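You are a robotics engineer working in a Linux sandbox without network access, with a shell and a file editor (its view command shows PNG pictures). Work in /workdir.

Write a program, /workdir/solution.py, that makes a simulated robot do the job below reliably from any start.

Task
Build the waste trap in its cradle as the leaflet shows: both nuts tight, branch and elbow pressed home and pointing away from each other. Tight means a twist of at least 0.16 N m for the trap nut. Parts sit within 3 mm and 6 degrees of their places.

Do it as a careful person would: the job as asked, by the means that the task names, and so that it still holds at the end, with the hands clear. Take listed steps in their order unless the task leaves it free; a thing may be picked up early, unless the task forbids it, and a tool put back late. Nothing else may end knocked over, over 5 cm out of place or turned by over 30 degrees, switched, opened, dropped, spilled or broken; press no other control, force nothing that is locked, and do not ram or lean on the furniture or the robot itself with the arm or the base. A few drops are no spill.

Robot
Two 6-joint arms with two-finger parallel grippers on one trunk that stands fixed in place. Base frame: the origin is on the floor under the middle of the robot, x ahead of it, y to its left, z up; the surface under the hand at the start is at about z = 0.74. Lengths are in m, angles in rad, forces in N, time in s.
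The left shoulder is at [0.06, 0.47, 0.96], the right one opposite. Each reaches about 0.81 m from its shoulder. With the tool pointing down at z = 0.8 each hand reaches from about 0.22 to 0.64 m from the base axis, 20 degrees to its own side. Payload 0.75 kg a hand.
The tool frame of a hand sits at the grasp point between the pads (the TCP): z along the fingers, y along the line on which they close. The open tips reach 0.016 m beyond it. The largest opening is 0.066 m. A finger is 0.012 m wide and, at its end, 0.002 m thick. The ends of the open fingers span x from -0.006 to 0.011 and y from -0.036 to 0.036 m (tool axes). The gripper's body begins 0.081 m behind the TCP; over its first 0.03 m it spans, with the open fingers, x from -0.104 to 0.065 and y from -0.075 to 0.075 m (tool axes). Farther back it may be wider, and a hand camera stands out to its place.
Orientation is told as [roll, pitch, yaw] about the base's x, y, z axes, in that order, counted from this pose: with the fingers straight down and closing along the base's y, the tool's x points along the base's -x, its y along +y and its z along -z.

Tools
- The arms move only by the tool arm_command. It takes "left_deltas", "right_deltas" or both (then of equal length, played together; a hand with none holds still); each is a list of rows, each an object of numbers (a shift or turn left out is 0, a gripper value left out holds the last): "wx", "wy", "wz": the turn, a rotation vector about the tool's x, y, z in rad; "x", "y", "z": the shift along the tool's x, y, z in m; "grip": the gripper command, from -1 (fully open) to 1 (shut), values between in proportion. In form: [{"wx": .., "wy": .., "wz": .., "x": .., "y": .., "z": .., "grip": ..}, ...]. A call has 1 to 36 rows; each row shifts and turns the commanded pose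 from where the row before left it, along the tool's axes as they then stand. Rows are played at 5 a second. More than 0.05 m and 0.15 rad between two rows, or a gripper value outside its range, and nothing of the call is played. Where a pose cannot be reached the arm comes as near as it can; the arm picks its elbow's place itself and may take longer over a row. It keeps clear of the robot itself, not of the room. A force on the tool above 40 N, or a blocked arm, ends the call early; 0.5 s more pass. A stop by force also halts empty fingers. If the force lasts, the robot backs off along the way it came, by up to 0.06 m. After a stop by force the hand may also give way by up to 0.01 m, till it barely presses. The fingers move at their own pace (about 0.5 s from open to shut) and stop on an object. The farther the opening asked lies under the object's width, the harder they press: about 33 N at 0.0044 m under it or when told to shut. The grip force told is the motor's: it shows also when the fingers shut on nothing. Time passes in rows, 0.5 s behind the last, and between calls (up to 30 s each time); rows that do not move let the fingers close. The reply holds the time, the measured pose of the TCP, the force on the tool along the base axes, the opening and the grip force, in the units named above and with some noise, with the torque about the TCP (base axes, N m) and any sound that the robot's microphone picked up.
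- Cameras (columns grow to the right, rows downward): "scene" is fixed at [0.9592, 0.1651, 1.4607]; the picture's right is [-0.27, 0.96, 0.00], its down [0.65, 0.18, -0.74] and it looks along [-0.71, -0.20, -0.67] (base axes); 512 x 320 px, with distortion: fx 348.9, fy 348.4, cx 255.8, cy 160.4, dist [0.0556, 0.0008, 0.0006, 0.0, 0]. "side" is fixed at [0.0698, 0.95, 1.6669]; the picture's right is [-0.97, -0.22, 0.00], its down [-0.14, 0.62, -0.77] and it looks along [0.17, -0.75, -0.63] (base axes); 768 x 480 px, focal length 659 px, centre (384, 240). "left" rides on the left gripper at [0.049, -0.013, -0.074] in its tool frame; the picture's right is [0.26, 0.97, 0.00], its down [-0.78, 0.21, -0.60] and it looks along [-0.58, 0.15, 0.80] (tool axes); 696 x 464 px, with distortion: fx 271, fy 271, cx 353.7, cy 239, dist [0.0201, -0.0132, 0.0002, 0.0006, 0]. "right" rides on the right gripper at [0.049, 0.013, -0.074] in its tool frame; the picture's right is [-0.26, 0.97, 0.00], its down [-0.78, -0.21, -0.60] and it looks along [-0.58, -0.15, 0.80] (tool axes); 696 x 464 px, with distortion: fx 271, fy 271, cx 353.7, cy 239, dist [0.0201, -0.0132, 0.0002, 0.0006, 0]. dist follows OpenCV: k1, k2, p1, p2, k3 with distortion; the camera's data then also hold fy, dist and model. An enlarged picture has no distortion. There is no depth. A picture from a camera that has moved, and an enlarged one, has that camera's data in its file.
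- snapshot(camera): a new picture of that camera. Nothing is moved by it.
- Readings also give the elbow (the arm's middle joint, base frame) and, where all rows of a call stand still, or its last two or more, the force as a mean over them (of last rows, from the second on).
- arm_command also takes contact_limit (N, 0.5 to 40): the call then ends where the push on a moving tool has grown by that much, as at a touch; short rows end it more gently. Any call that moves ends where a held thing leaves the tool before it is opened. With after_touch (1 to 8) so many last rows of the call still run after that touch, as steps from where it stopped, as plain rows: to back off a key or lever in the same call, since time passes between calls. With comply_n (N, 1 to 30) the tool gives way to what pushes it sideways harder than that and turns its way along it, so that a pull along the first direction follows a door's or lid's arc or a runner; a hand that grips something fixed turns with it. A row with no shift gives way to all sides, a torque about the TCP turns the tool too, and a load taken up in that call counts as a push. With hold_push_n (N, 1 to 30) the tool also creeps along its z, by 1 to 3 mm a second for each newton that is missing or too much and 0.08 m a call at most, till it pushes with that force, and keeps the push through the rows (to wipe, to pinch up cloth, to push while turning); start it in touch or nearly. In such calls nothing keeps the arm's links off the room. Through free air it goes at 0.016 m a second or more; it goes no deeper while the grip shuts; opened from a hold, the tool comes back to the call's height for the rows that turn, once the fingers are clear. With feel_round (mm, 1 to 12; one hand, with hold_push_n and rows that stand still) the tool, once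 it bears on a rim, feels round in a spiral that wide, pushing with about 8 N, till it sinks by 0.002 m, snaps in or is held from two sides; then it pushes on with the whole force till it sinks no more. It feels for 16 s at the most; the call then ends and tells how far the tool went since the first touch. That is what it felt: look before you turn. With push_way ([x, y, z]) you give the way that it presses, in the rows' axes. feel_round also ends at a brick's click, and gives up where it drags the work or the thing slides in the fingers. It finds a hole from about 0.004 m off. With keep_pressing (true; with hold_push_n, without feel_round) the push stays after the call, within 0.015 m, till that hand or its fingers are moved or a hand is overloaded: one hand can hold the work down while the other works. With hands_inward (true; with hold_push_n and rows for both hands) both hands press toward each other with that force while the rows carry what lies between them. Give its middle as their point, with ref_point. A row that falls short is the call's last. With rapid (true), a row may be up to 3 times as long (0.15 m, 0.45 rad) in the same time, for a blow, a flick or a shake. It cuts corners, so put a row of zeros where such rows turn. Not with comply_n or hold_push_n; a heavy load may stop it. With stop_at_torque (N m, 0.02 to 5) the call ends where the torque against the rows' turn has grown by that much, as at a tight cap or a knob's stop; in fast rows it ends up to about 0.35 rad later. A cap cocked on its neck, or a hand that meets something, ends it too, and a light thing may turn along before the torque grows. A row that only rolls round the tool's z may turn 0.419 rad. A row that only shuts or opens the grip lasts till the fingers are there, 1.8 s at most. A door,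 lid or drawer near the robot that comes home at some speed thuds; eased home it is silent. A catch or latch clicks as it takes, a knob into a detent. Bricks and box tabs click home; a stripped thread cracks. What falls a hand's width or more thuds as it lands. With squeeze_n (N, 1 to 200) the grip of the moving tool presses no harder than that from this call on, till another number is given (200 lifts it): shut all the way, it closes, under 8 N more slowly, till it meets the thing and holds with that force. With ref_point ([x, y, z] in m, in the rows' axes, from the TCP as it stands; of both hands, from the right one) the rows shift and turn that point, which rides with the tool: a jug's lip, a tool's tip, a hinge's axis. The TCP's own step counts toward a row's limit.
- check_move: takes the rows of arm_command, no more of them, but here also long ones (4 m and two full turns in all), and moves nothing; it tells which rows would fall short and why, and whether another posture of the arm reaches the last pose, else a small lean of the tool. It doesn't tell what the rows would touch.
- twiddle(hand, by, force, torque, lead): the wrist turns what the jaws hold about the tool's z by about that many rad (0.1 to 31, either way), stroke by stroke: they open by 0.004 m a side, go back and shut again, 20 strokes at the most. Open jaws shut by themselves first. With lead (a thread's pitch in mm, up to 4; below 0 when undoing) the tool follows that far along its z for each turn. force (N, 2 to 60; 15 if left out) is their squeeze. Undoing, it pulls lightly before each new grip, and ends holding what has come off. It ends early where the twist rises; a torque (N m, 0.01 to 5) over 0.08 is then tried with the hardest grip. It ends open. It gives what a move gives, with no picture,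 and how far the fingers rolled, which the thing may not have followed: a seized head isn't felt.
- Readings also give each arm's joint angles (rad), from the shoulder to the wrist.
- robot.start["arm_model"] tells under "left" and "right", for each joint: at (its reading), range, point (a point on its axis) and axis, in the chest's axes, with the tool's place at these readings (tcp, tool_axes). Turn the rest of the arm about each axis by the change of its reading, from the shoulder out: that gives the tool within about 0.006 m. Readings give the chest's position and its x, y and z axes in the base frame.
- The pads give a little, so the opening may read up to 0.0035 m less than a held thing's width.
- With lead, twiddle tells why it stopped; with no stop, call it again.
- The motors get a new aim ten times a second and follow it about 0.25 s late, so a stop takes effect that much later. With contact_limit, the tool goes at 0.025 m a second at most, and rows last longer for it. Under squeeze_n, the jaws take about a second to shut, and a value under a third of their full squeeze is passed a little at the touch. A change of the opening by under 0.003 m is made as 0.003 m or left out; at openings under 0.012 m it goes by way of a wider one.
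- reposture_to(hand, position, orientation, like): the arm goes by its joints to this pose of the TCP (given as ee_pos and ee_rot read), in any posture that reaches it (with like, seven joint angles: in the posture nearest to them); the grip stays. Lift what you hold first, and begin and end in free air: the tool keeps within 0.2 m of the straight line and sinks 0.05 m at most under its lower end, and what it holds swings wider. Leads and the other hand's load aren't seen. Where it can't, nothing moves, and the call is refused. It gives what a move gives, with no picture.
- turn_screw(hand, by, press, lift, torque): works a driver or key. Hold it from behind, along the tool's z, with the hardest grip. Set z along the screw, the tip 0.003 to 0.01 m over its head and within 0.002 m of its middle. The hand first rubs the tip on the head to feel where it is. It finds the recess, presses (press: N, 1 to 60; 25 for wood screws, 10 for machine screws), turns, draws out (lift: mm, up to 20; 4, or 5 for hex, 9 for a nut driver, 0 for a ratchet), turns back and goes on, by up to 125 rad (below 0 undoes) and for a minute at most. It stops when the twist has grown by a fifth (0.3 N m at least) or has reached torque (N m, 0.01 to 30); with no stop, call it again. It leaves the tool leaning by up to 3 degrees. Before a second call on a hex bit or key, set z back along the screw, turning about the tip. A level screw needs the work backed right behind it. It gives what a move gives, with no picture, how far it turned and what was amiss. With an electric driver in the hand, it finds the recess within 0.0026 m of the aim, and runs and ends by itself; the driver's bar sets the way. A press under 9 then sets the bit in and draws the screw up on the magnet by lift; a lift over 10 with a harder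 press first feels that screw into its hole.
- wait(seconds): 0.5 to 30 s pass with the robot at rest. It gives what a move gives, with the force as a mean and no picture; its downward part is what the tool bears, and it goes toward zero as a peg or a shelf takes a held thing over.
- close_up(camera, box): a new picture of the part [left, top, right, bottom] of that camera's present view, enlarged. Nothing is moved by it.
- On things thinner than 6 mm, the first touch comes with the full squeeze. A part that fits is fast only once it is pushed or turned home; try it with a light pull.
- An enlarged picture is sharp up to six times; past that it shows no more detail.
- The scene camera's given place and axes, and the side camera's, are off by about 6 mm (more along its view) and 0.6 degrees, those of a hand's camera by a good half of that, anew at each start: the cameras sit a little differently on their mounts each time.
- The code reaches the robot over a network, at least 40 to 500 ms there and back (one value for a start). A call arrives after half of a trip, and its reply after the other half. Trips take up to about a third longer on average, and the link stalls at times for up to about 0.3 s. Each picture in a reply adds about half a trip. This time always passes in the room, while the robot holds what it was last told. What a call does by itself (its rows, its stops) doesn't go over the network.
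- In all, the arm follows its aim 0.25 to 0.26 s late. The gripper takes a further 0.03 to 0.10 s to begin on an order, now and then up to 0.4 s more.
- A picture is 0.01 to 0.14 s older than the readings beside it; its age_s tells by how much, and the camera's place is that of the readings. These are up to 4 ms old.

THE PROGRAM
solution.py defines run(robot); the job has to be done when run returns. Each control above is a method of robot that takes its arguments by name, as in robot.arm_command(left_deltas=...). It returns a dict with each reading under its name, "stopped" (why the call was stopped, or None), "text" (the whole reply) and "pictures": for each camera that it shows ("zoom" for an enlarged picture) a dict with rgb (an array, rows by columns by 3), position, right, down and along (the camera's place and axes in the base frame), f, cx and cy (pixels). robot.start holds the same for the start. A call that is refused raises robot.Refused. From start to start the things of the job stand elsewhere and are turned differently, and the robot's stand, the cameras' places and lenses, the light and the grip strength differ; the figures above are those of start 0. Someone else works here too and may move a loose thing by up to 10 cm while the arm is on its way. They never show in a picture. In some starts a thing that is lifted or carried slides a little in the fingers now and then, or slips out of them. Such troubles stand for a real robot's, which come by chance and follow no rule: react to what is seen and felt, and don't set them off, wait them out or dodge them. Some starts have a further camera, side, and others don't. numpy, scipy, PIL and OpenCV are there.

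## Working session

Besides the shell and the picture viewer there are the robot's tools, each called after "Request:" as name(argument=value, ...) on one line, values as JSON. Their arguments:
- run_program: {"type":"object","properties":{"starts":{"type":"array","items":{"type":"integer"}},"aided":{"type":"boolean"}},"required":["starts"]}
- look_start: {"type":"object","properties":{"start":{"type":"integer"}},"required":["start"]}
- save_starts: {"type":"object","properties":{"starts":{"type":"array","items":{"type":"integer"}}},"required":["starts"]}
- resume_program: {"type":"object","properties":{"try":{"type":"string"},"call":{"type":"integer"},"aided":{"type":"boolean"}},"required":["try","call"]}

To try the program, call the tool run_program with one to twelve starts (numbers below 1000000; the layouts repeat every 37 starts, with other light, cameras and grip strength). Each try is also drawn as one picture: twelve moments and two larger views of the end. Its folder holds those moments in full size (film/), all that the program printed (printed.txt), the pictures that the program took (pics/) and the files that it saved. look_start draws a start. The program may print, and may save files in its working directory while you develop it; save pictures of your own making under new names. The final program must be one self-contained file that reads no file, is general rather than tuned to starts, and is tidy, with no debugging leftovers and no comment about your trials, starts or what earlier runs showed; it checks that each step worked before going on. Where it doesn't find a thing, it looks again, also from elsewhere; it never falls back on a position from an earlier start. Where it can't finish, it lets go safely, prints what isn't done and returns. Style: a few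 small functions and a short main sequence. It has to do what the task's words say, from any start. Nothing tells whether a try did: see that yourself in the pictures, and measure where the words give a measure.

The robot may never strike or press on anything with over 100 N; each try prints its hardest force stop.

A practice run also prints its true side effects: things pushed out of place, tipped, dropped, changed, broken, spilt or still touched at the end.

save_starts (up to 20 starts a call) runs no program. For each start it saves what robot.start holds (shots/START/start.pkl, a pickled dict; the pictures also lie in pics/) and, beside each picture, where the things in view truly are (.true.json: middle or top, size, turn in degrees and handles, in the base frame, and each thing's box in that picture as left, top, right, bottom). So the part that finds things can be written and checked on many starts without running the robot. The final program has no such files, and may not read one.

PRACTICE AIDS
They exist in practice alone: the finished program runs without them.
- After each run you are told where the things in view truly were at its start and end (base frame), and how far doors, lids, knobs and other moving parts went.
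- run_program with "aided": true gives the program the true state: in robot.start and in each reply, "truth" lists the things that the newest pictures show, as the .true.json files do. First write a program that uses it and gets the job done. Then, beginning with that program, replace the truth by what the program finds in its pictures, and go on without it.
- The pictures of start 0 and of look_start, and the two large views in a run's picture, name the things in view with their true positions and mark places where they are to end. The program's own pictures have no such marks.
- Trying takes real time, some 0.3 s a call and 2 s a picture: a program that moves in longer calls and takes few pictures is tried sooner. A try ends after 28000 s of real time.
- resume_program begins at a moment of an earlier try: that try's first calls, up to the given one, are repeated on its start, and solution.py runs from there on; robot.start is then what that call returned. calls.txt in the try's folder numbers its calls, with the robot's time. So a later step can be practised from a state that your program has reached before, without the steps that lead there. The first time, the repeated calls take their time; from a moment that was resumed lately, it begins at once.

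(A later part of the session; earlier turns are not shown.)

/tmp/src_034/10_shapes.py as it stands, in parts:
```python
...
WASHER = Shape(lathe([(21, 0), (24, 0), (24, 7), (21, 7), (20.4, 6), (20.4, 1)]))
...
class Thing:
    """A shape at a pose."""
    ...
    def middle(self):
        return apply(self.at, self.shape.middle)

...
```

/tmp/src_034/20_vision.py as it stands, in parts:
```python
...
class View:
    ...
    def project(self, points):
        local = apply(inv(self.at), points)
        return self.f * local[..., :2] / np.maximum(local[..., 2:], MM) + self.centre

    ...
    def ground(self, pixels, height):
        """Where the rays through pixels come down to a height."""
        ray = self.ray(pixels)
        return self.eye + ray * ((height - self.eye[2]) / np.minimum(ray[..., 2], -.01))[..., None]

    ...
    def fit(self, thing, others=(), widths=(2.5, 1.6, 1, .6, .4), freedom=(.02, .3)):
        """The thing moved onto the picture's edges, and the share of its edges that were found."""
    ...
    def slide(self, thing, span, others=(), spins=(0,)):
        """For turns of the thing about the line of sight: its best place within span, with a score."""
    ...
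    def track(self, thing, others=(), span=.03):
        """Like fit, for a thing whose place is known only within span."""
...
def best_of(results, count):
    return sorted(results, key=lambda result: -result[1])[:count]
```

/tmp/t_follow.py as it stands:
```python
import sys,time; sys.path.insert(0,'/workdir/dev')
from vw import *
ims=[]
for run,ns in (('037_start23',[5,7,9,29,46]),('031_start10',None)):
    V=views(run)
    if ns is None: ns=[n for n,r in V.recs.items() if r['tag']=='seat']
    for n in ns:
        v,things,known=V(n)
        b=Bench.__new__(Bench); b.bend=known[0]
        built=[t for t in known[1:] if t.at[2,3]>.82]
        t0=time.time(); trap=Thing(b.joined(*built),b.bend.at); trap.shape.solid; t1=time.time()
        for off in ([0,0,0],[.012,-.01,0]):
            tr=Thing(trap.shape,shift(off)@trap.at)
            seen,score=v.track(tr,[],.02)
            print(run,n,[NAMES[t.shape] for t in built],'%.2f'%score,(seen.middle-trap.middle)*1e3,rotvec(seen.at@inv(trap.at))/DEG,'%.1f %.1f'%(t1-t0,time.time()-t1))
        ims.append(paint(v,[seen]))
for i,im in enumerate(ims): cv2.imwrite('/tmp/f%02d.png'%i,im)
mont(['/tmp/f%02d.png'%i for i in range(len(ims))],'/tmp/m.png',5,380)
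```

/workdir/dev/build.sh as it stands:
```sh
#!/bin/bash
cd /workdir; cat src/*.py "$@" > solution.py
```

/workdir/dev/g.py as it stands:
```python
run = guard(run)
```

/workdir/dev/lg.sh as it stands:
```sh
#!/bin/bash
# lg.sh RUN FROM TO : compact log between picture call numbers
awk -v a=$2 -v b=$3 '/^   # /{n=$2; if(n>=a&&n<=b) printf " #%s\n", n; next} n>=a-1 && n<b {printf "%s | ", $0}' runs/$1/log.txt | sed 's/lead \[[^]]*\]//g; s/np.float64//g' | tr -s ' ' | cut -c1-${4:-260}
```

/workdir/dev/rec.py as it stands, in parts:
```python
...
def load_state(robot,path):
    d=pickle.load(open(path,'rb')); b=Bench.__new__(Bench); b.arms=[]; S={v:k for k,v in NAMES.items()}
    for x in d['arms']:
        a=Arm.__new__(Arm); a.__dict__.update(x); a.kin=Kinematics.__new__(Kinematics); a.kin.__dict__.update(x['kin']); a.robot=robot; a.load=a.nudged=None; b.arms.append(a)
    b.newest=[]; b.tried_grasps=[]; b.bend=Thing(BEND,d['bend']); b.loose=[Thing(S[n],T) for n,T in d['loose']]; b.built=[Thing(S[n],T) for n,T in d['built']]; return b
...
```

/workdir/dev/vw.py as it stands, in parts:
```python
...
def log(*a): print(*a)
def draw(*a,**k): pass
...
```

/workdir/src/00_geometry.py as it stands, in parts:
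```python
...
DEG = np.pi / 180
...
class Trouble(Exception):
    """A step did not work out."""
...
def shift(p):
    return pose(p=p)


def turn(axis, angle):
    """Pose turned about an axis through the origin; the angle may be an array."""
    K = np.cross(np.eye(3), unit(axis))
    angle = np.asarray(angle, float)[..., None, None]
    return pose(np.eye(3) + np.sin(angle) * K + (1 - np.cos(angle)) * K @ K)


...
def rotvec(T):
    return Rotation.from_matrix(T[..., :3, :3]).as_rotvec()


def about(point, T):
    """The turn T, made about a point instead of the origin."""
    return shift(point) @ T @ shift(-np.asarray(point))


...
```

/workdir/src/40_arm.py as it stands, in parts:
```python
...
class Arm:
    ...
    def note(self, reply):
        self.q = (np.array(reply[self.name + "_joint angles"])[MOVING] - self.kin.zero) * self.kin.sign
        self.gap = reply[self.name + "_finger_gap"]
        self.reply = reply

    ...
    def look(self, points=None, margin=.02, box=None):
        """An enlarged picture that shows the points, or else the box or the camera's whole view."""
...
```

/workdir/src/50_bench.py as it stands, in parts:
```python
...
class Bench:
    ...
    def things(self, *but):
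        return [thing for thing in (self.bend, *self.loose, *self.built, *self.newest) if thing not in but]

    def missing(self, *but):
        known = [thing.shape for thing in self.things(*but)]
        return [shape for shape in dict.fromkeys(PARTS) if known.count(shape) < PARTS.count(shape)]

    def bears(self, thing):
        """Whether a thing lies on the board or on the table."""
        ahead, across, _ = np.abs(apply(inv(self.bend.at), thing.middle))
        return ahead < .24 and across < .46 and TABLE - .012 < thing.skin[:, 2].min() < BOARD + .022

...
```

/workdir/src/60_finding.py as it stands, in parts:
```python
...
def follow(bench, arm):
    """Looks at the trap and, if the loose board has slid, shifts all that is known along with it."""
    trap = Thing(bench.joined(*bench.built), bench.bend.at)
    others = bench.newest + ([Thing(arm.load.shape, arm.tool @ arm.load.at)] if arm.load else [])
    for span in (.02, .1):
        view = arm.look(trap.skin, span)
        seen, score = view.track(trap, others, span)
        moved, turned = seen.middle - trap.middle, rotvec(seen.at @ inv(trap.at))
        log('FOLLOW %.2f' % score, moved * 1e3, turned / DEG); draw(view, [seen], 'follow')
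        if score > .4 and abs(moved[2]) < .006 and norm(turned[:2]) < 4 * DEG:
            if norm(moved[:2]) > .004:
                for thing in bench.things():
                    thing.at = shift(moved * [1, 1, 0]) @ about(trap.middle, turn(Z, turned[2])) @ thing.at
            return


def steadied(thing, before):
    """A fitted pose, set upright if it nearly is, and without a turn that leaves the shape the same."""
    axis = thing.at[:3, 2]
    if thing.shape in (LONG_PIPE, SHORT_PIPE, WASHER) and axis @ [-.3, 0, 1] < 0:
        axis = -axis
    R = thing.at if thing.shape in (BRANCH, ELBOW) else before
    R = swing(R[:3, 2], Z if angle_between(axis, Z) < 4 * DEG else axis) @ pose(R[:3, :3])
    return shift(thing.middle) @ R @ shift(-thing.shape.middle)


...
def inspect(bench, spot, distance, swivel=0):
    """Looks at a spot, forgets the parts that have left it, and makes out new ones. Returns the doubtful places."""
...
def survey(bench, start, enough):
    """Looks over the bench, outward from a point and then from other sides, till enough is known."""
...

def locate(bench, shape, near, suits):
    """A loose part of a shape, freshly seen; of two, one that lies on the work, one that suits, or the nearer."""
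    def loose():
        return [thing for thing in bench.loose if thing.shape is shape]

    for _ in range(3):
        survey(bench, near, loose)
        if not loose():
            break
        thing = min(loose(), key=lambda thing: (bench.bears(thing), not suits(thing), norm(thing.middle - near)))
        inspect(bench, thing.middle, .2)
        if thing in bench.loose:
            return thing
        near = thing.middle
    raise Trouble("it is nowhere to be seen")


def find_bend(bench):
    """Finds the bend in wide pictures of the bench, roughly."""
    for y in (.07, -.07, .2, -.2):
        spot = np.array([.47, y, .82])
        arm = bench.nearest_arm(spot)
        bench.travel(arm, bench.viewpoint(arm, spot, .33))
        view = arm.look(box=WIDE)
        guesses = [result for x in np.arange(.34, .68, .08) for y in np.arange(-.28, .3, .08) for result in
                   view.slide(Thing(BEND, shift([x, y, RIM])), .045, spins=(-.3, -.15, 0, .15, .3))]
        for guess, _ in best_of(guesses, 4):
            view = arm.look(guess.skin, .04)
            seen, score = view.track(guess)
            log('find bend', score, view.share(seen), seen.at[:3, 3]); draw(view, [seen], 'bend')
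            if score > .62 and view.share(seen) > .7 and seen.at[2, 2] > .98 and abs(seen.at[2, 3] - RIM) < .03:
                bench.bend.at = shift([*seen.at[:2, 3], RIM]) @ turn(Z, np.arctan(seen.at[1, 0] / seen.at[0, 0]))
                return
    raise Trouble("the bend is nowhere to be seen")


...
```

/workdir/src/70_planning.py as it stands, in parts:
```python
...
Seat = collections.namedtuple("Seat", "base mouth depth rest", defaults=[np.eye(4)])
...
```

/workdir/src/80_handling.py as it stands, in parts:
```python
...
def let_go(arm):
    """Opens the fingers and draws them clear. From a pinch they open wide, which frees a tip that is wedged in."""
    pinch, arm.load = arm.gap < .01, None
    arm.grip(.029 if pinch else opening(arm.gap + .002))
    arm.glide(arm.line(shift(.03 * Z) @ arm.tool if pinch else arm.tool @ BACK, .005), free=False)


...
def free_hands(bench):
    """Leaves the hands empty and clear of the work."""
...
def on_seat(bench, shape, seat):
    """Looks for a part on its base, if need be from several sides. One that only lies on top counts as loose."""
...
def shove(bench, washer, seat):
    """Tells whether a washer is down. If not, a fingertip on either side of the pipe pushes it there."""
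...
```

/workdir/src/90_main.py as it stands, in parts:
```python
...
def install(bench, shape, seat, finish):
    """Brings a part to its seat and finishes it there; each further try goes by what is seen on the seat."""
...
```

View /tmp/m.png

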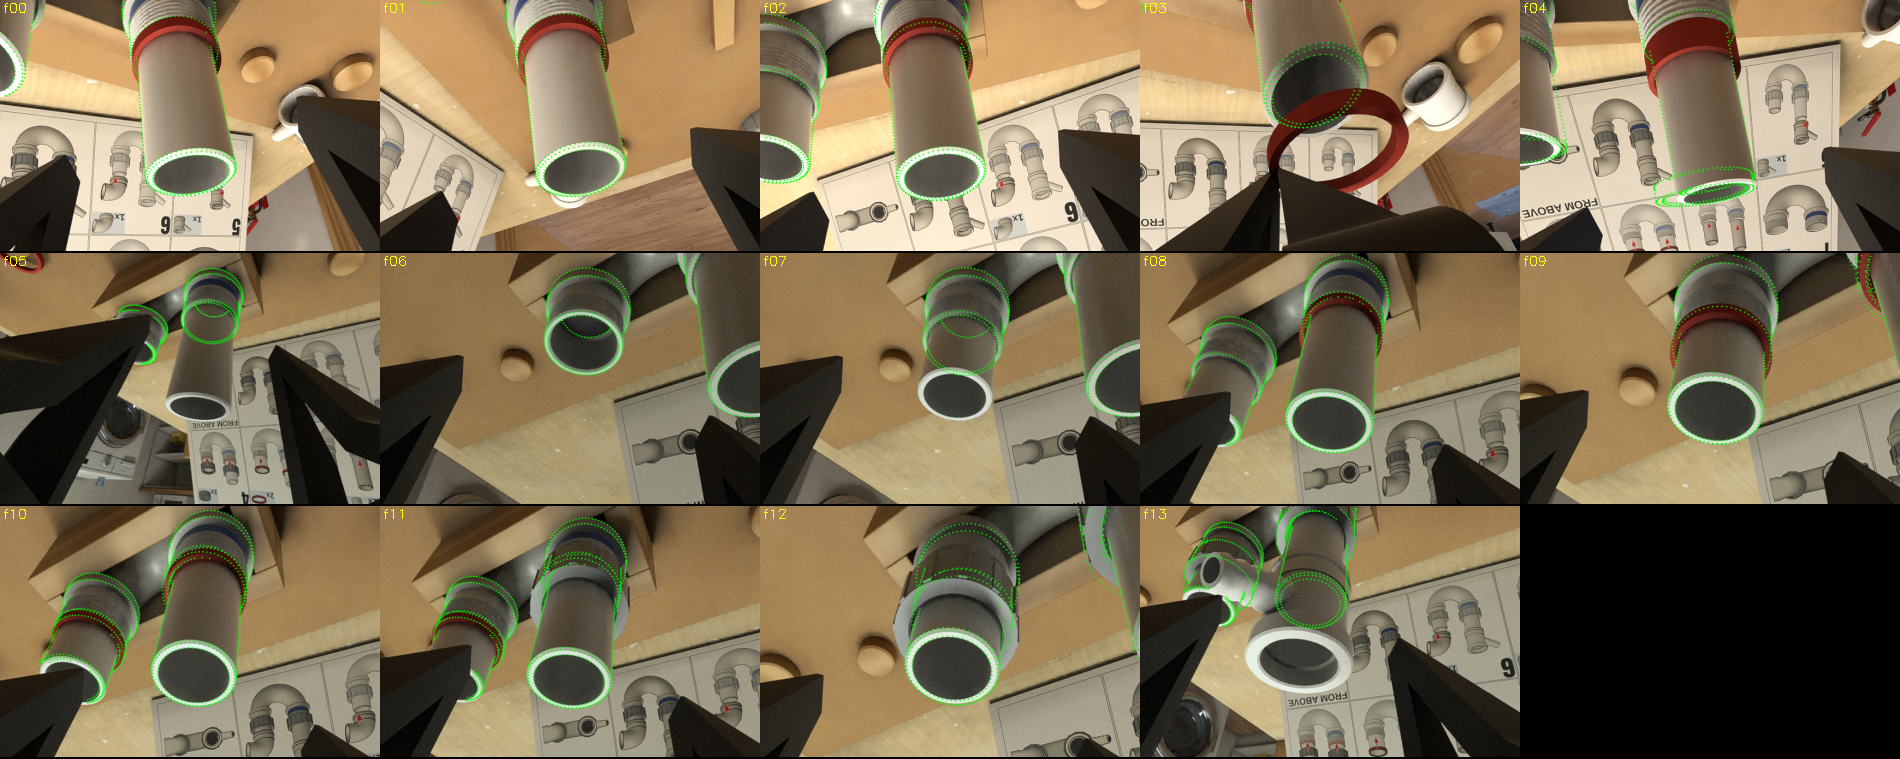

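```bash
cd /workdir && python3 - <<'EOF'
p='src/60_finding.py'; s=open(p).read()
old=s[s.index("    for span in (.02, .1):\n        view = arm.look(trap.skin"):s.index("def steadied(")]
new='''    for span in (.03, .1):
        view = arm.look(trap.skin, span)
        places = [view.ground(view.project(guess.middle), trap.middle[2]) for guess, _ in view.slide(trap, span, others)]
        seen, score = best_of([view.fit(Thing(trap.shape, shift(place - trap.middle) @ trap.at), others,
                                        (4, 2.5, 1.6, 1, .6), (.02, .006)) for place in [trap.middle, *places]], 1)[0]
        moved, turned = seen.middle - trap.middle, rotvec(seen.at @ inv(trap.at))
        log('FOLLOW %.2f' % score, moved * 1e3, turned / DEG); draw(view, [seen], 'follow')
        if score > .5 and abs(moved[2]) < .006:
            for thing in bench.things() if norm(moved[:2]) > .004 else ():
                thing.at = shift(moved * [1, 1, 0]) @ about(trap.middle, turn(Z, turned[2])) @ thing.at
            return


'''
s=s.replace(old,new)
open(p,'w').write(s)
s=open('/tmp/t_follow.py').read()
s=s.replace("seen,score=v.track(tr,[],.02)","""places = [v.ground(v.project(guess.middle), tr.middle[2]) for guess, _ in v.slide(tr, .03, [])]
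            seen, score = best_of([v.fit(Thing(tr.shape, shift(place - tr.middle) @ tr.at), [],(4, 2.5, 1.6, 1, .6), (.02, .006)) for place in [tr.middle, *places]], 1)[0]""")
open('/tmp/t_follow.py','w').write(s)
EOF
python3 /tmp/t_follow.py | cut -c1-20,21-200 | sed "s/\['.*'\]//"
```

```text
037_start23 5  0.82 [-7.58 -5.63 -0.24] [ 0.15  0.13 -0.46] 0.4 0.2
037_start23 5  0.82 [-7.59 -5.63 -0.24] [ 0.15  0.13 -0.47] 0.4 0.4
037_start23 7  0.80 [-5.07 -7.11 -0.6 ] [-0.13  0.16  0.  ] 0.3 0.2
037_start23 7  0.83 [-5.17 -7.31 -0.47] [-0.17  0.23  0.01] 0.3 0.4
037_start23 9  0.71 [-7.57 -4.46  0.38] [ 0.13 -0.27 -0.16] 0.3 0.2
037_start23 9  0.71 [-7.57 -4.46  0.38] [ 0.13 -0.28 -0.16] 0.3 0.5
037_start23 29  0.74 [-6.72 -3.89  0.59] [ 0.12 -0.18 -0.  ] 0.3 0.2
037_start23 29  0.29 [ 6.72  7.67 14.01] [ 0.02  0.05 -0.01] 0.3 0.4
037_start23 46  0.56 [-8.62 -4.99 -0.63] [ 0.33 -0.08 -0.09] 0.5 0.4
037_start23 46  0.56 [-8.65 -5.   -0.59] [ 0.33 -0.06 -0.08] 0.5 0.7
031_start10 116 [] 0.63 [0.01 0.81 0.08] [ 0.23 -0.12  0.24] 0.1 0.2
031_start10 116 [] 0.63 [0.01 0.81 0.08] [ 0.23 -0.12  0.24] 0.1 0.3
031_start10 257  0.91 [-1.15  0.91 -1.11] [ 0.24  0.17 -0.02] 0.3 0.3
031_start10 257  0.91 [-1.15  0.91 -1.11] [ 0.24  0.17 -0.02] 0.3 0.5
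031_start10 292  0.78 [-0.95  0.62 -0.43] [ 0.18 -0.    0.08] 0.2 0.2
031_start10 292  0.78 [-0.95  0.62 -0.43] [ 0.18 -0.    0.08] 0.2 0.5
031_start10 336  0.83 [-1.01 -0.52 -0.68] [0.27 0.17 0.18] 0.3 0.2
031_start10 336  0.83 [-1.01 -0.52 -0.68] [0.27 0.17 0.18] 0.3 0.5
031_start10 387  0.80 [-0.1   1.18  2.23] [ 0.15  0.46 -0.1 ] 0.4 0.3
031_start10 387  0.80 [-0.09  1.17  2.22] [ 0.15  0.46 -0.11] 0.4 0.5
031_start10 470  0.74 [-0.74  1.17  0.12] [ 0.3   0.04 -0.05] 0.4 0.4
031_start10 470  0.74 [-0.74  1.17  0.12] [ 0.3   0.04 -0.05] 0.4 0.7
031_start10 537  0.71 [-0.18 -0.91  0.48] [ 0.05 -0.05 -0.23] 0.4 0.3
031_start10 537  0.71 [-0.18 -0.91  0.48] [ 0.05 -0.05 -0.23] 0.4 0.6
031_start10 696  0.71 [-0.96  1.5   2.86] [0.56 0.57 0.02] 0.5 0.4
031_start10 696  0.62 [0.05 1.11 2.07] [ 0.3  -0.13 -0.26] 0.5 0.7
031_start10 870  0.39 [-1.28  1.88  3.7 ] [-0.23 -0.1  -0.46] 0.6 0.4
031_start10 870  0.32 [-0.04 -0.39  6.34] [-0.41 -0.2  -0.16] 0.6 0.8
```

```bash
cd /workdir && python3 - <<'EOF'
p='src/60_finding.py'; s=open(p).read()
old=s[s.index("def locate("):s.index("def find_bend(")]
new='''def locate(bench, shape, near, suits):
    """A loose part of a shape, freshly seen. Of two, both must be found; one that lies on the work goes first."""
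    for _ in range(3):
        survey(bench, near, lambda: shape not in bench.missing())
        loose = [thing for thing in bench.loose if thing.shape is shape]
        if shape in bench.missing() or not loose:
            break
        thing = min(loose, key=lambda thing: (bench.bears(thing), not suits(thing), norm(thing.middle - near)))
        inspect(bench, thing.middle, .2)
        if thing in bench.loose:
            return thing
        near = thing.middle
    raise Trouble("it is nowhere to be seen")


'''
s=s.replace(old,new)
open(p,'w').write(s)
EOF
cat > dev/x15.py <<'EOF'
@guard
def run(robot):
    bench=load_state(robot,'/workdir/runs/031_start23/state158.pkl'); arm=bench.arms[1]
    arm.note(robot.start); arm.aim=arm.q+np.array([-1,-23,-5,1,1,1])*1e-3; pipe=bench.built[0]
    bench.loose.remove(min([t for t in bench.loose if t.shape is WASHER],key=lambda t:norm(t.middle-[.448,.055,.77])))
    let_go(arm); seat=Seat(pipe,.105*Z,.075)
    w=on_seat(bench,WASHER,seat); log(w)
    if w and shove(bench,w,seat): return
    install(bench,WASHER,seat,shove)
    install(bench,WASHER,Seat(bench.built[1],.072*Z,.042),shove)
    free_hands(bench)
EOF
dev/build.sh dev/rec.py dev/x15.py
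```

```text
(no output)
```

Request:
resume_program(try="031_start23", call=187)

```text
start 23: the program ran to its end; ended at 280 s after 7 calls; force stops 0; side effects: none; picture: runs/039_start23/film.png
truly, at the start (base frame, m): long pipe middle [0.419, -0.086, 0.81], turned -40.0 degrees; sealing washer middle [0.44, 0.05, 0.771], turned -90.0 degrees; short pipe middle [0.515, -0.392, 0.794], turned 158.0 degrees; sealing washer middle [0.44, -0.25, 0.771], turned -90.0 degrees; trap nut middle [0.393, 0.223, 0.769], turned 39.0 degrees; appliance branch middle [0.64, 0.159, 0.777], turned 160.0 degrees; trap nut middle [0.42, -0.433, 0.769], turned -143.0 degrees; outlet elbow middle [0.654, -0.404, 0.781], turned -2.0 degrees; trap bend middle [0.55, -0.1, 0.811], turned -90.0 degrees; waste trap board middle [0.51, -0.1, 0.782], turned -90.0 degrees
truly, at the end (base frame, m): long pipe middle [0.55, -0.055, 0.885], turned -9.0 degrees; sealing washer middle [0.549, -0.055, 0.935], turned -121.0 degrees; short pipe middle [0.55, -0.145, 0.869], turned 164.0 degrees; sealing washer middle [0.44, -0.25, 0.771], turned -90.0 degrees; trap nut middle [0.393, 0.223, 0.769], turned 39.0 degrees; appliance branch middle [0.64, 0.159, 0.777], turned 160.0 degrees; trap nut middle [0.42, -0.433, 0.769], turned -143.0 degrees; outlet elbow middle [0.654, -0.404, 0.781], turned -2.0 degrees; trap bend middle [0.55, -0.1, 0.811], turned -90.0 degrees; waste trap board middle [0.51, -0.1, 0.782], turned -90.0 degrees; leaflet middle [0.835, -0.041, 0.873], turned -81.0 degrees
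```

```bash
cd /workdir; dev/lg.sh 039_start23 0 130 300 | head -70
```

```text
FOLLOW 0.71 [-1.58 0.92 1.8 ] [ 0.26 -0.08 -0.54] | #7
Traceback (most recent call last): | File "solution.py", line 1649, in run | try: f(robot) | ~^^^^^^^ | File "solution.py", line 1659, in run | w=on_seat(bench,WASHER,seat); log(w) | File "solution.py", line 1423, in on_seat | follow(bench, arm) | ~~~~~~^^^^^^^^^^^^ | File "solution.py", line 919, i
```

```bash
cd /workdir && tail -8 runs/039_start23/log.txt; sed -n 905,921p solution.py
```

```text
  File "solution.py", line 919, in follow
    log('FOLLOW %.2f' % score, moved * 1e3, turned / DEG); draw(view, [seen], 'follow')
                                                           ~~~~^^^^^^^^^^^^^^^^^^^^^^^^
  File "solution.py", line 1633, in draw
    pickle.dump(dict(n=n,tag=tag,at=view.at,f=view.f,centre=view.centre,tint=view.tint,free=np.packbits(view.free),things=[(NAMES[t.shape],t.at) for t in things],known=[(NAMES[t.shape],t.at) for t in bench.things()] if bench else []),VIEWS); VIEWS.flush()
                                                                                                                            ~~~~~^^^^^^^^^
KeyError: <<run_path>.Shape object at 0x7f36c6225150>

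        thing.at = steadied(seen, thing.at)
    return there


def follow(bench, arm):
    """Looks at the trap and, if the loose board has slid, shifts all that is known along with it."""
    trap = Thing(bench.joined(*bench.built), bench.bend.at)
    others = bench.newest + ([Thing(arm.load.shape, arm.tool @ arm.load.at)] if arm.load else [])
    for span in (.03, .1):
        view = arm.look(trap.skin, span)
        places = [view.ground(view.project(guess.middle), trap.middle[2]) for guess, _ in view.slide(trap, span, others)]
        seen, score = best_of([view.fit(Thing(trap.shape, shift(place - trap.middle) @ trap.at), others,
                                        (4, 2.5, 1.6, 1, .6), (.02, .006)) for place in [trap.middle, *places]], 1)[0]
        moved, turned = seen.middle - trap.middle, rotvec(seen.at @ inv(trap.at))
        log('FOLLOW %.2f' % score, moved * 1e3, turned / DEG); draw(view, [seen], 'follow')
        if score > .5 and abs(moved[2]) < .006:
            for thing in bench.things() if norm(moved[:2]) > .004 else ():
```

```bash
cd /workdir && sed -i "s/things=\[(NAMES\[t.shape\],t.at) for t in things\]/things=[(NAMES.get(t.shape,'bend'),t.at) for t in things]/" dev/rec.py && dev/build.sh dev/rec.py dev/x15.py
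```

```text
(no output)
```

Request:
resume_program(try="031_start23", call=187)

```text
start 23: the program ran to its end; ended at 465 s after 159 calls; force stops 0; side effects: none; picture: runs/040_start23/film.png
truly, at the start (base frame, m): long pipe middle [0.419, -0.086, 0.81], turned -40.0 degrees; sealing washer middle [0.44, 0.05, 0.771], turned -90.0 degrees; short pipe middle [0.515, -0.392, 0.794], turned 158.0 degrees; sealing washer middle [0.44, -0.25, 0.771], turned -90.0 degrees; trap nut middle [0.393, 0.223, 0.769], turned 39.0 degrees; appliance branch middle [0.64, 0.159, 0.777], turned 160.0 degrees; trap nut middle [0.42, -0.433, 0.769], turned -143.0 degrees; outlet elbow middle [0.654, -0.404, 0.781], turned -2.0 degrees; trap bend middle [0.55, -0.1, 0.811], turned -90.0 degrees; waste trap board middle [0.51, -0.1, 0.782], turned -90.0 degrees
truly, at the end (base frame, m): long pipe middle [0.55, -0.055, 0.885], turned -8.0 degrees; sealing washer middle [0.55, -0.054, 0.866], turned -166.0 degrees; short pipe middle [0.551, -0.144, 0.869], turned 160.0 degrees; sealing washer middle [0.551, -0.145, 0.866], turned 177.0 degrees; trap nut middle [0.393, 0.223, 0.769], turned 39.0 degrees; appliance branch middle [0.64, 0.159, 0.777], turned 160.0 degrees; trap nut middle [0.42, -0.433, 0.769], turned -143.0 degrees; outlet elbow middle [0.654, -0.404, 0.781], turned -2.0 degrees
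```

```bash
cd /workdir; dev/lg.sh 040_start23 0 130 300 | head -70
```

```text
FOLLOW 0.71 [-1.59 0.82 0.94] [ 0.31 -0.06 -0.58] | #7
SEAT washer 0.86 [0.16 1.77] short 69.1 [-19.93 7.09] yaw -2.4 | #8
None | plan washer right cost 4.5 pitch 30 lean 30 [17.96 13.29 14.44] 1 | plan washer right cost 4.0 pitch 30 lean 36 [20.79 -8.19 14.44] 1 | relook washer True 0.89 [ 0.42 -0.12 -1.34] [559.46 -48.31 933.82] | #11
plan washer right cost 5.2 pitch 30 lean 36 [20.79 -8.19 14.44] 1 | plan washer right cost 5.2 pitch 30 lean 36 [20.79 -8.19 14.44] 1 | relook washer True 0.87 [-1.68 0.12 0.87] [557.77 -48.19 934.69] | #14
relook washer True 0.92 [ 0.53 -0.26 -0.43] [558.31 -48.45 934.26] | #16
relook washer True 0.92 [-0.55 0.74 -0.31] [557.75 -47.71 933.95] | #18
 miss [-2.36 0.59 3.59] | relook washer True 0.89 [ 0.24 -0.19 0.93] [557.99 -47.91 934.88] | #20
 miss [1.24 3.01 1.35] | relook washer True 0.92 [ 0.2 -0.43 -0.4 ] [558.19 -48.33 934.48] | #22
 miss [ 0.83 -0.03 0.06] | shut t 298.9 tcp [570.26 -54.29 957.69] F [5.3, 5.4, 2.0] M [-0.09, 0.03, -0.02] gap 0.0018 30.2 | load 0.88 gap 0.0018 [1.1 0.51 0.46] [-19.33 7.28] | #25
carry 0 0.04442234853007281 1 lean 31 yaw -45 | FOLLOW 0.79 [-1.24 1.45 0.36] [-0.19 0.15 -0.56] | #27
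 load 0.88 gap 0.0018 [0.08 0.07 0.23] [-0.23 -0. ] | base 0.73 [-0.27 1.97 -0.79] [1.77 1.65] | #28
lower [ 0.8 -2.01 24.75] [ 4. -5. -14. -8. 4. 11.] tip 0.0 | load 0.87 gap 0.0018 [ 0.1 -0.08 -0.03] [-0.49 -0.01] | base 0.79 [-1.5 1.94 -0.88] [-0.12 0.19] | #30
lower [1.13 1.93 7.86] [-1. -5. -4. -1. -4. 3.] tip 0.0 | load 0.89 gap 0.0018 [ 0.03 -0.03 -0.09] [-0.25 0.14] | base 0.79 [-1.66 2.5 -1.02] [-0.34 -0.13] | #32
lower [-0.17 1.44 4.56] [ -4. -28. 0. 2. -3. -3.] tip 0.0 | load 0.90 gap 0.0018 [-0.01 0.02 0.13] [0.09 0.05] | base 0.78 [-0.99 2.28 0.21] [-0.41 -0.26] | #34
lower [-0.47 -0.18 1.91] [ -4. -26. -1. 4. -4. -6.] tip 0.0 | load 0.92 gap 0.0018 [ 0.02 -0.04 -0.1 ] [-0.22 0.08] | base 0.73 [-0.18 1.35 -1.17] [0.4 0.24] | #36
lower [-0.29 0.09 -1.12] [ -2. -26. -3. 3. -2. 3.] tip 0.2 | load 0.90 gap 0.0018 [ 0.05 -0.01 0.09] [-0.02 -0.26] | base 0.71 [-0.86 2.76 -1.33] [0.73 0.71] | #38
lower [ 0.64 -0.68 -0.65] [ -3. -25. 2. 2. -8. 1.] tip 0.2 | load 0.92 gap 0.0018 [-0.27 0.22 -1.08] [ 1.3 -2.17] | base 0.76 [-0.74 1.88 -1.56] [ 0.02 -0.06] | #40
lower [ 1.2 0.11 -1.29] [ 3. -25. 0. -1. -2. -1.] tip 2.3 | load 0.90 gap 0.0018 [0.04 0. 0.15] [0.37 0.25] | base 0.80 [ 0.07 2.53 -0.9 ] [0.8 0.62] | #42
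lower [-1.84 -0.62 0.34] [ 3. -25. -10. -3. -2. 4.] tip 2.3 | load 0.90 gap 0.0018 [ 0.02 -0.04 0.22] [-0.6 0.3] | base 0.76 [-0.11 1.89 -1.41] [0.56 0.67] | #44
lower [0.72 0.99 2.57] [ 2. -25. -12. 1. 0. 1.] tip 0.0 | load 0.90 gap 0.0018 [ 0.08 -0.08 -0. ] [0. 0.34] | base 0.80 [-0.79 2.38 -1.2 ] [0.47 0.27] | #46
lower [-1. 1.18 1.56] [ -4. -25. -14. 3. 1. -8.] tip 0.0 | load 0.90 gap 0.0018 [0.04 0. 0.13] [-0.12 0.66] | base 0.78 [-0.86 2.46 -1.36] [0.18 0.33] | #48
lower [ 0.06 -0.2 1.52] [ -5. -25. -17. 9. 4. -8.] tip 0.0 | load 0.91 gap 0.0018 [ 0.07 -0.01 0.14] [0.01 0.21] | base 0.72 [ 0.46 2.83 -0.82] [1.48 1.14] | #50
lower [-0.24 -0.7 -0.15] [ -5. -23. -3. 11. -5. -10.] tip 0.2 | load 0.91 gap 0.0018 [-0.01 -0.03 0.07] [-0.21 -0.31] | base 0.73 [-1.95 1.4 -0.12] [-0.7 -0.29] | #52
lower [ 3.04 2.09 -0.63] [ -3. -23. 3. 4. -7. -8.] tip 0.4 | load 0.93 gap 0.0018 [-0.05 -0. -0.15] [0.61 0.63] | base 0.76 [-0.53 2.4 -1.88] [0.58 0.75] | #54
lower [-1.72 -1.57 -0.3 ] [ -1. -25. -17. 1. 5. 2.] tip 0.3 | load 0.89 gap 0.0018 [0.03 0.02 0.2 ] [0.18 0.11] | base 0.80 [-1.49 2.03 -1. ] [-0.59 -0.19] | #56
lower [0.82 1.25 1.61] [ -2. -25. -17. -2. -2. 3.] tip 0.0 | load 0.90 gap 0.0018 [ 0.04 -0. 0.09] [0.28 0.26] | base 0.81 [-2.06 2.27 -1.45] [-0.2 0.02] | #58
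lower [1.2 0.64 2.33] [ -1. -25. -20. -4. 7. 0.] tip 0.0 | load 0.89 gap 0.0018 [ 0.03 -0.01 0.02] [0.28 0.54] | base 0.81 [-2.03 2.4 -1.01] [-0.34 -0.11] | #60
lower [1.03 0.16 5.24] [ -1. -25. -11. -3. 2. 1.] tip 0.0 | load 0.90 gap 0.0018 [ 0.03 -0.03 0. ] [0.2 0.29] | base 0.77 [-2.3 2.34 -1.45] [-0.17 -0.05] | #62
lower [1.33 1.34 4.62] [ -2. -25. 12. -1. -15. 1.] tip 0.2 | load 0.91 gap 0.0018 [-0. -0.02 0.07] [0.57 0.59] | base 0.80 [-1.13 1.51 -0.49] [-0.31 -0.05] | #64
lower [-0.81 0.31 1.73] [ -1. -23. 9. -0. -3. 1.] tip 0.0 | load 0.90 gap 0.0018 [0.03 0. 0.02] [0.66 0.75] | base 0.77 [-0.72 2.62 -0.67] [0.68 0.75] | #66
lower [-1.58 -1.05 0.17] [ -3. -23. 17. 2. -19. -0.] tip 0.1 | load 0.90 gap 0.0018 [ 0.02 -0. 0.04] [-0.05 -0.06] | base 0.77 [-1.28 2.62 -1.36] [0.38 0.38] | #68
lower [2.21 1.24 1.16] [ -2. -25. -12. 1. -1. -1.] tip 0.0 | load 0.88 gap 0.0018 [-0.01 -0. 0.07] [0.41 0.48] | base 0.76 [-1.03 1.03 -1.13] [-0.33 -0. ] | #70
lower [1.4 0.46 4.72] [ 1. -26. -3. 1. -9. -0.] tip 0.0 | load 0.88 gap 0.0018 [ 0.04 -0.01 -0.03] [0.21 0.43] | base 0.79 [-0.93 1.26 -0.88] [-0.41 -0.03] | #72
lower [1.69 0.61 5.15] [ 1. -25. 2. 3. -4. -1.] tip 0.0 | load 0.90 gap 0.0018 [-0.02 -0.02 0.04] [0.5 0.56] | base 0.80 [-1.16 1.29 -1.38] [-0.38 -0.02] | #74
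lower [0.77 0.11 2.29] [ 1. -25. -1. 5. 1. -2.] tip 0.0 | load 0.91 gap 0.0018 [-0.01 -0.03 -0.05] [0.5 0.56] | base 0.70 [-0.28 1.7 -0.67] [0.77 0.62] | #76
lower [-0.93 -0.39 -0.97] [ 1. -23. 0. 4. -7. -1.] tip 0.1 | load 0.92 gap 0.0018 [ 0. -0.01 -0.04] [0.29 0.02] | base 0.79 [ 0.09 2.44 -1.22] [0.96 0.56] | #78
lower [-0.58 0.51 -1.49] [ 1. -23. 2. -0. -6. -2.] tip 0.2 | load 0.91 gap 0.0018 [ 0.02 0. -0.02] [0.15 0.17] | base 0.76 [ 0.24 2.06 -0.99] [1.35 0.16] | #80
lower [-0.13 0.42 -1.63] [ 0. -23. 9. 1. -13. -1.] tip 0.2 | down t 355.1 tcp [570.23 -67.31 956.13] F [7.9, 4.5, 4.3] M [-0.15, 0.3, 0.0] gap 0.0018 29.6 | FOLLOW 0.74 [-2.52 0.85 0.68] [ 0.32 -0.04 0.04] | #87
SEAT washer 0.82 [-0.57 2.28] short 66.9 [11.05 5.7 ] yaw -0.7 | #88
poke right pitch 30 0.9 | relook long True 0.87 [-1. 1.73 -0.02] [558.65 -48.92 885.28] | #91
relook long True 0.88 [ 0.24 -0.26 0.56] [558.9 -49.18 885.84] | #93
relook long True 0.84 [-0.65 0.73 -0.75] [558.25 -48.46 885.09] | #95
 miss [-0.48 0.46 -0.84] | shoved t 377.9 tcp [558.63 -49.64 953.88] F [6.3, 5.9, 12.7] M [-0.08, 0.19, 0.0] gap 0.0437 0.1 | FOLLOW 0.72 [-2.74 0.82 -0.94] [ 0.31 0.06 -0.14] | #101
SEAT washer 0.83 [1.42 0.04] short 64.1 [9.95 6.77] yaw -0.8 | #102
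poke right pitch 37 1.0 | relook long True 0.81 [0.02 1.25 0.66] [558.27 -47.21 885.75] | #105
relook long True 0.88 [ 0.7 -1.3 -1.28] [558.97 -48.51 884.47] | #107
relook long True 0.87 [-0.34 0.37 0.14] [558.63 -48.14 884.62] | #109
 miss [-1.65 -0.87 -1.77] | shoved t 397.9 tcp [555.42 -48.56 946.01] F [1.9, 1.9, 5.4] M [-0.19, 0.21, -0.09] gap 0.0437 0.1 | shoved t 400.2 tcp [554.23 -47.08 924.77] F [1.7, 1.8, 4.7] M [-0.17, 0.29, -0.13] gap 0.0437 0.1 | shoved t 402.5 tcp [554.22 -47.38 905.45] F [0.6, -0.5, 4.9] M [-0.13, 0
SEAT washer 0.89 [1.91 0.74] short -1.0 [ 0.15 -0.2 ] yaw 0.0 | #119
== state 119 washer | plan washer right cost 3.9 pitch 15 lean 15 [22.2 0. 14.59] 1 | relook washer True 0.84 [0.53 1.31 1.5 ] [ 453.56 -244.61 772.09] | #122
plan washer right cost 3.7 pitch 15 lean 15 [22.2 0. 14.59] 1 | plan washer right cost 3.7 pitch 15 lean 15 [22.2 0. 14.59] 1 | relook washer True 0.87 [-2.69 -1.17 -1.29] [ 450.86 -245.78 770.8 ] | #125
relook washer True 0.92 [0.98 0.77 1.47] [ 451.84 -245.01 772.27] | #127
relook washer True 0.89 [-0.23 0.12 -0.79] [ 451.61 -244.89 771.48] | #129
 miss [-0.1 -1.17 4.87] | relook washer True 0.90 [0.42 0.12 0.04] [ 452.04 -244.78 771.52] | 
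```

```bash
cd /workdir && dev/build.sh dev/rec.py dev/g.py; cp -r src /tmp/src_041
```

```text
(no output)
```

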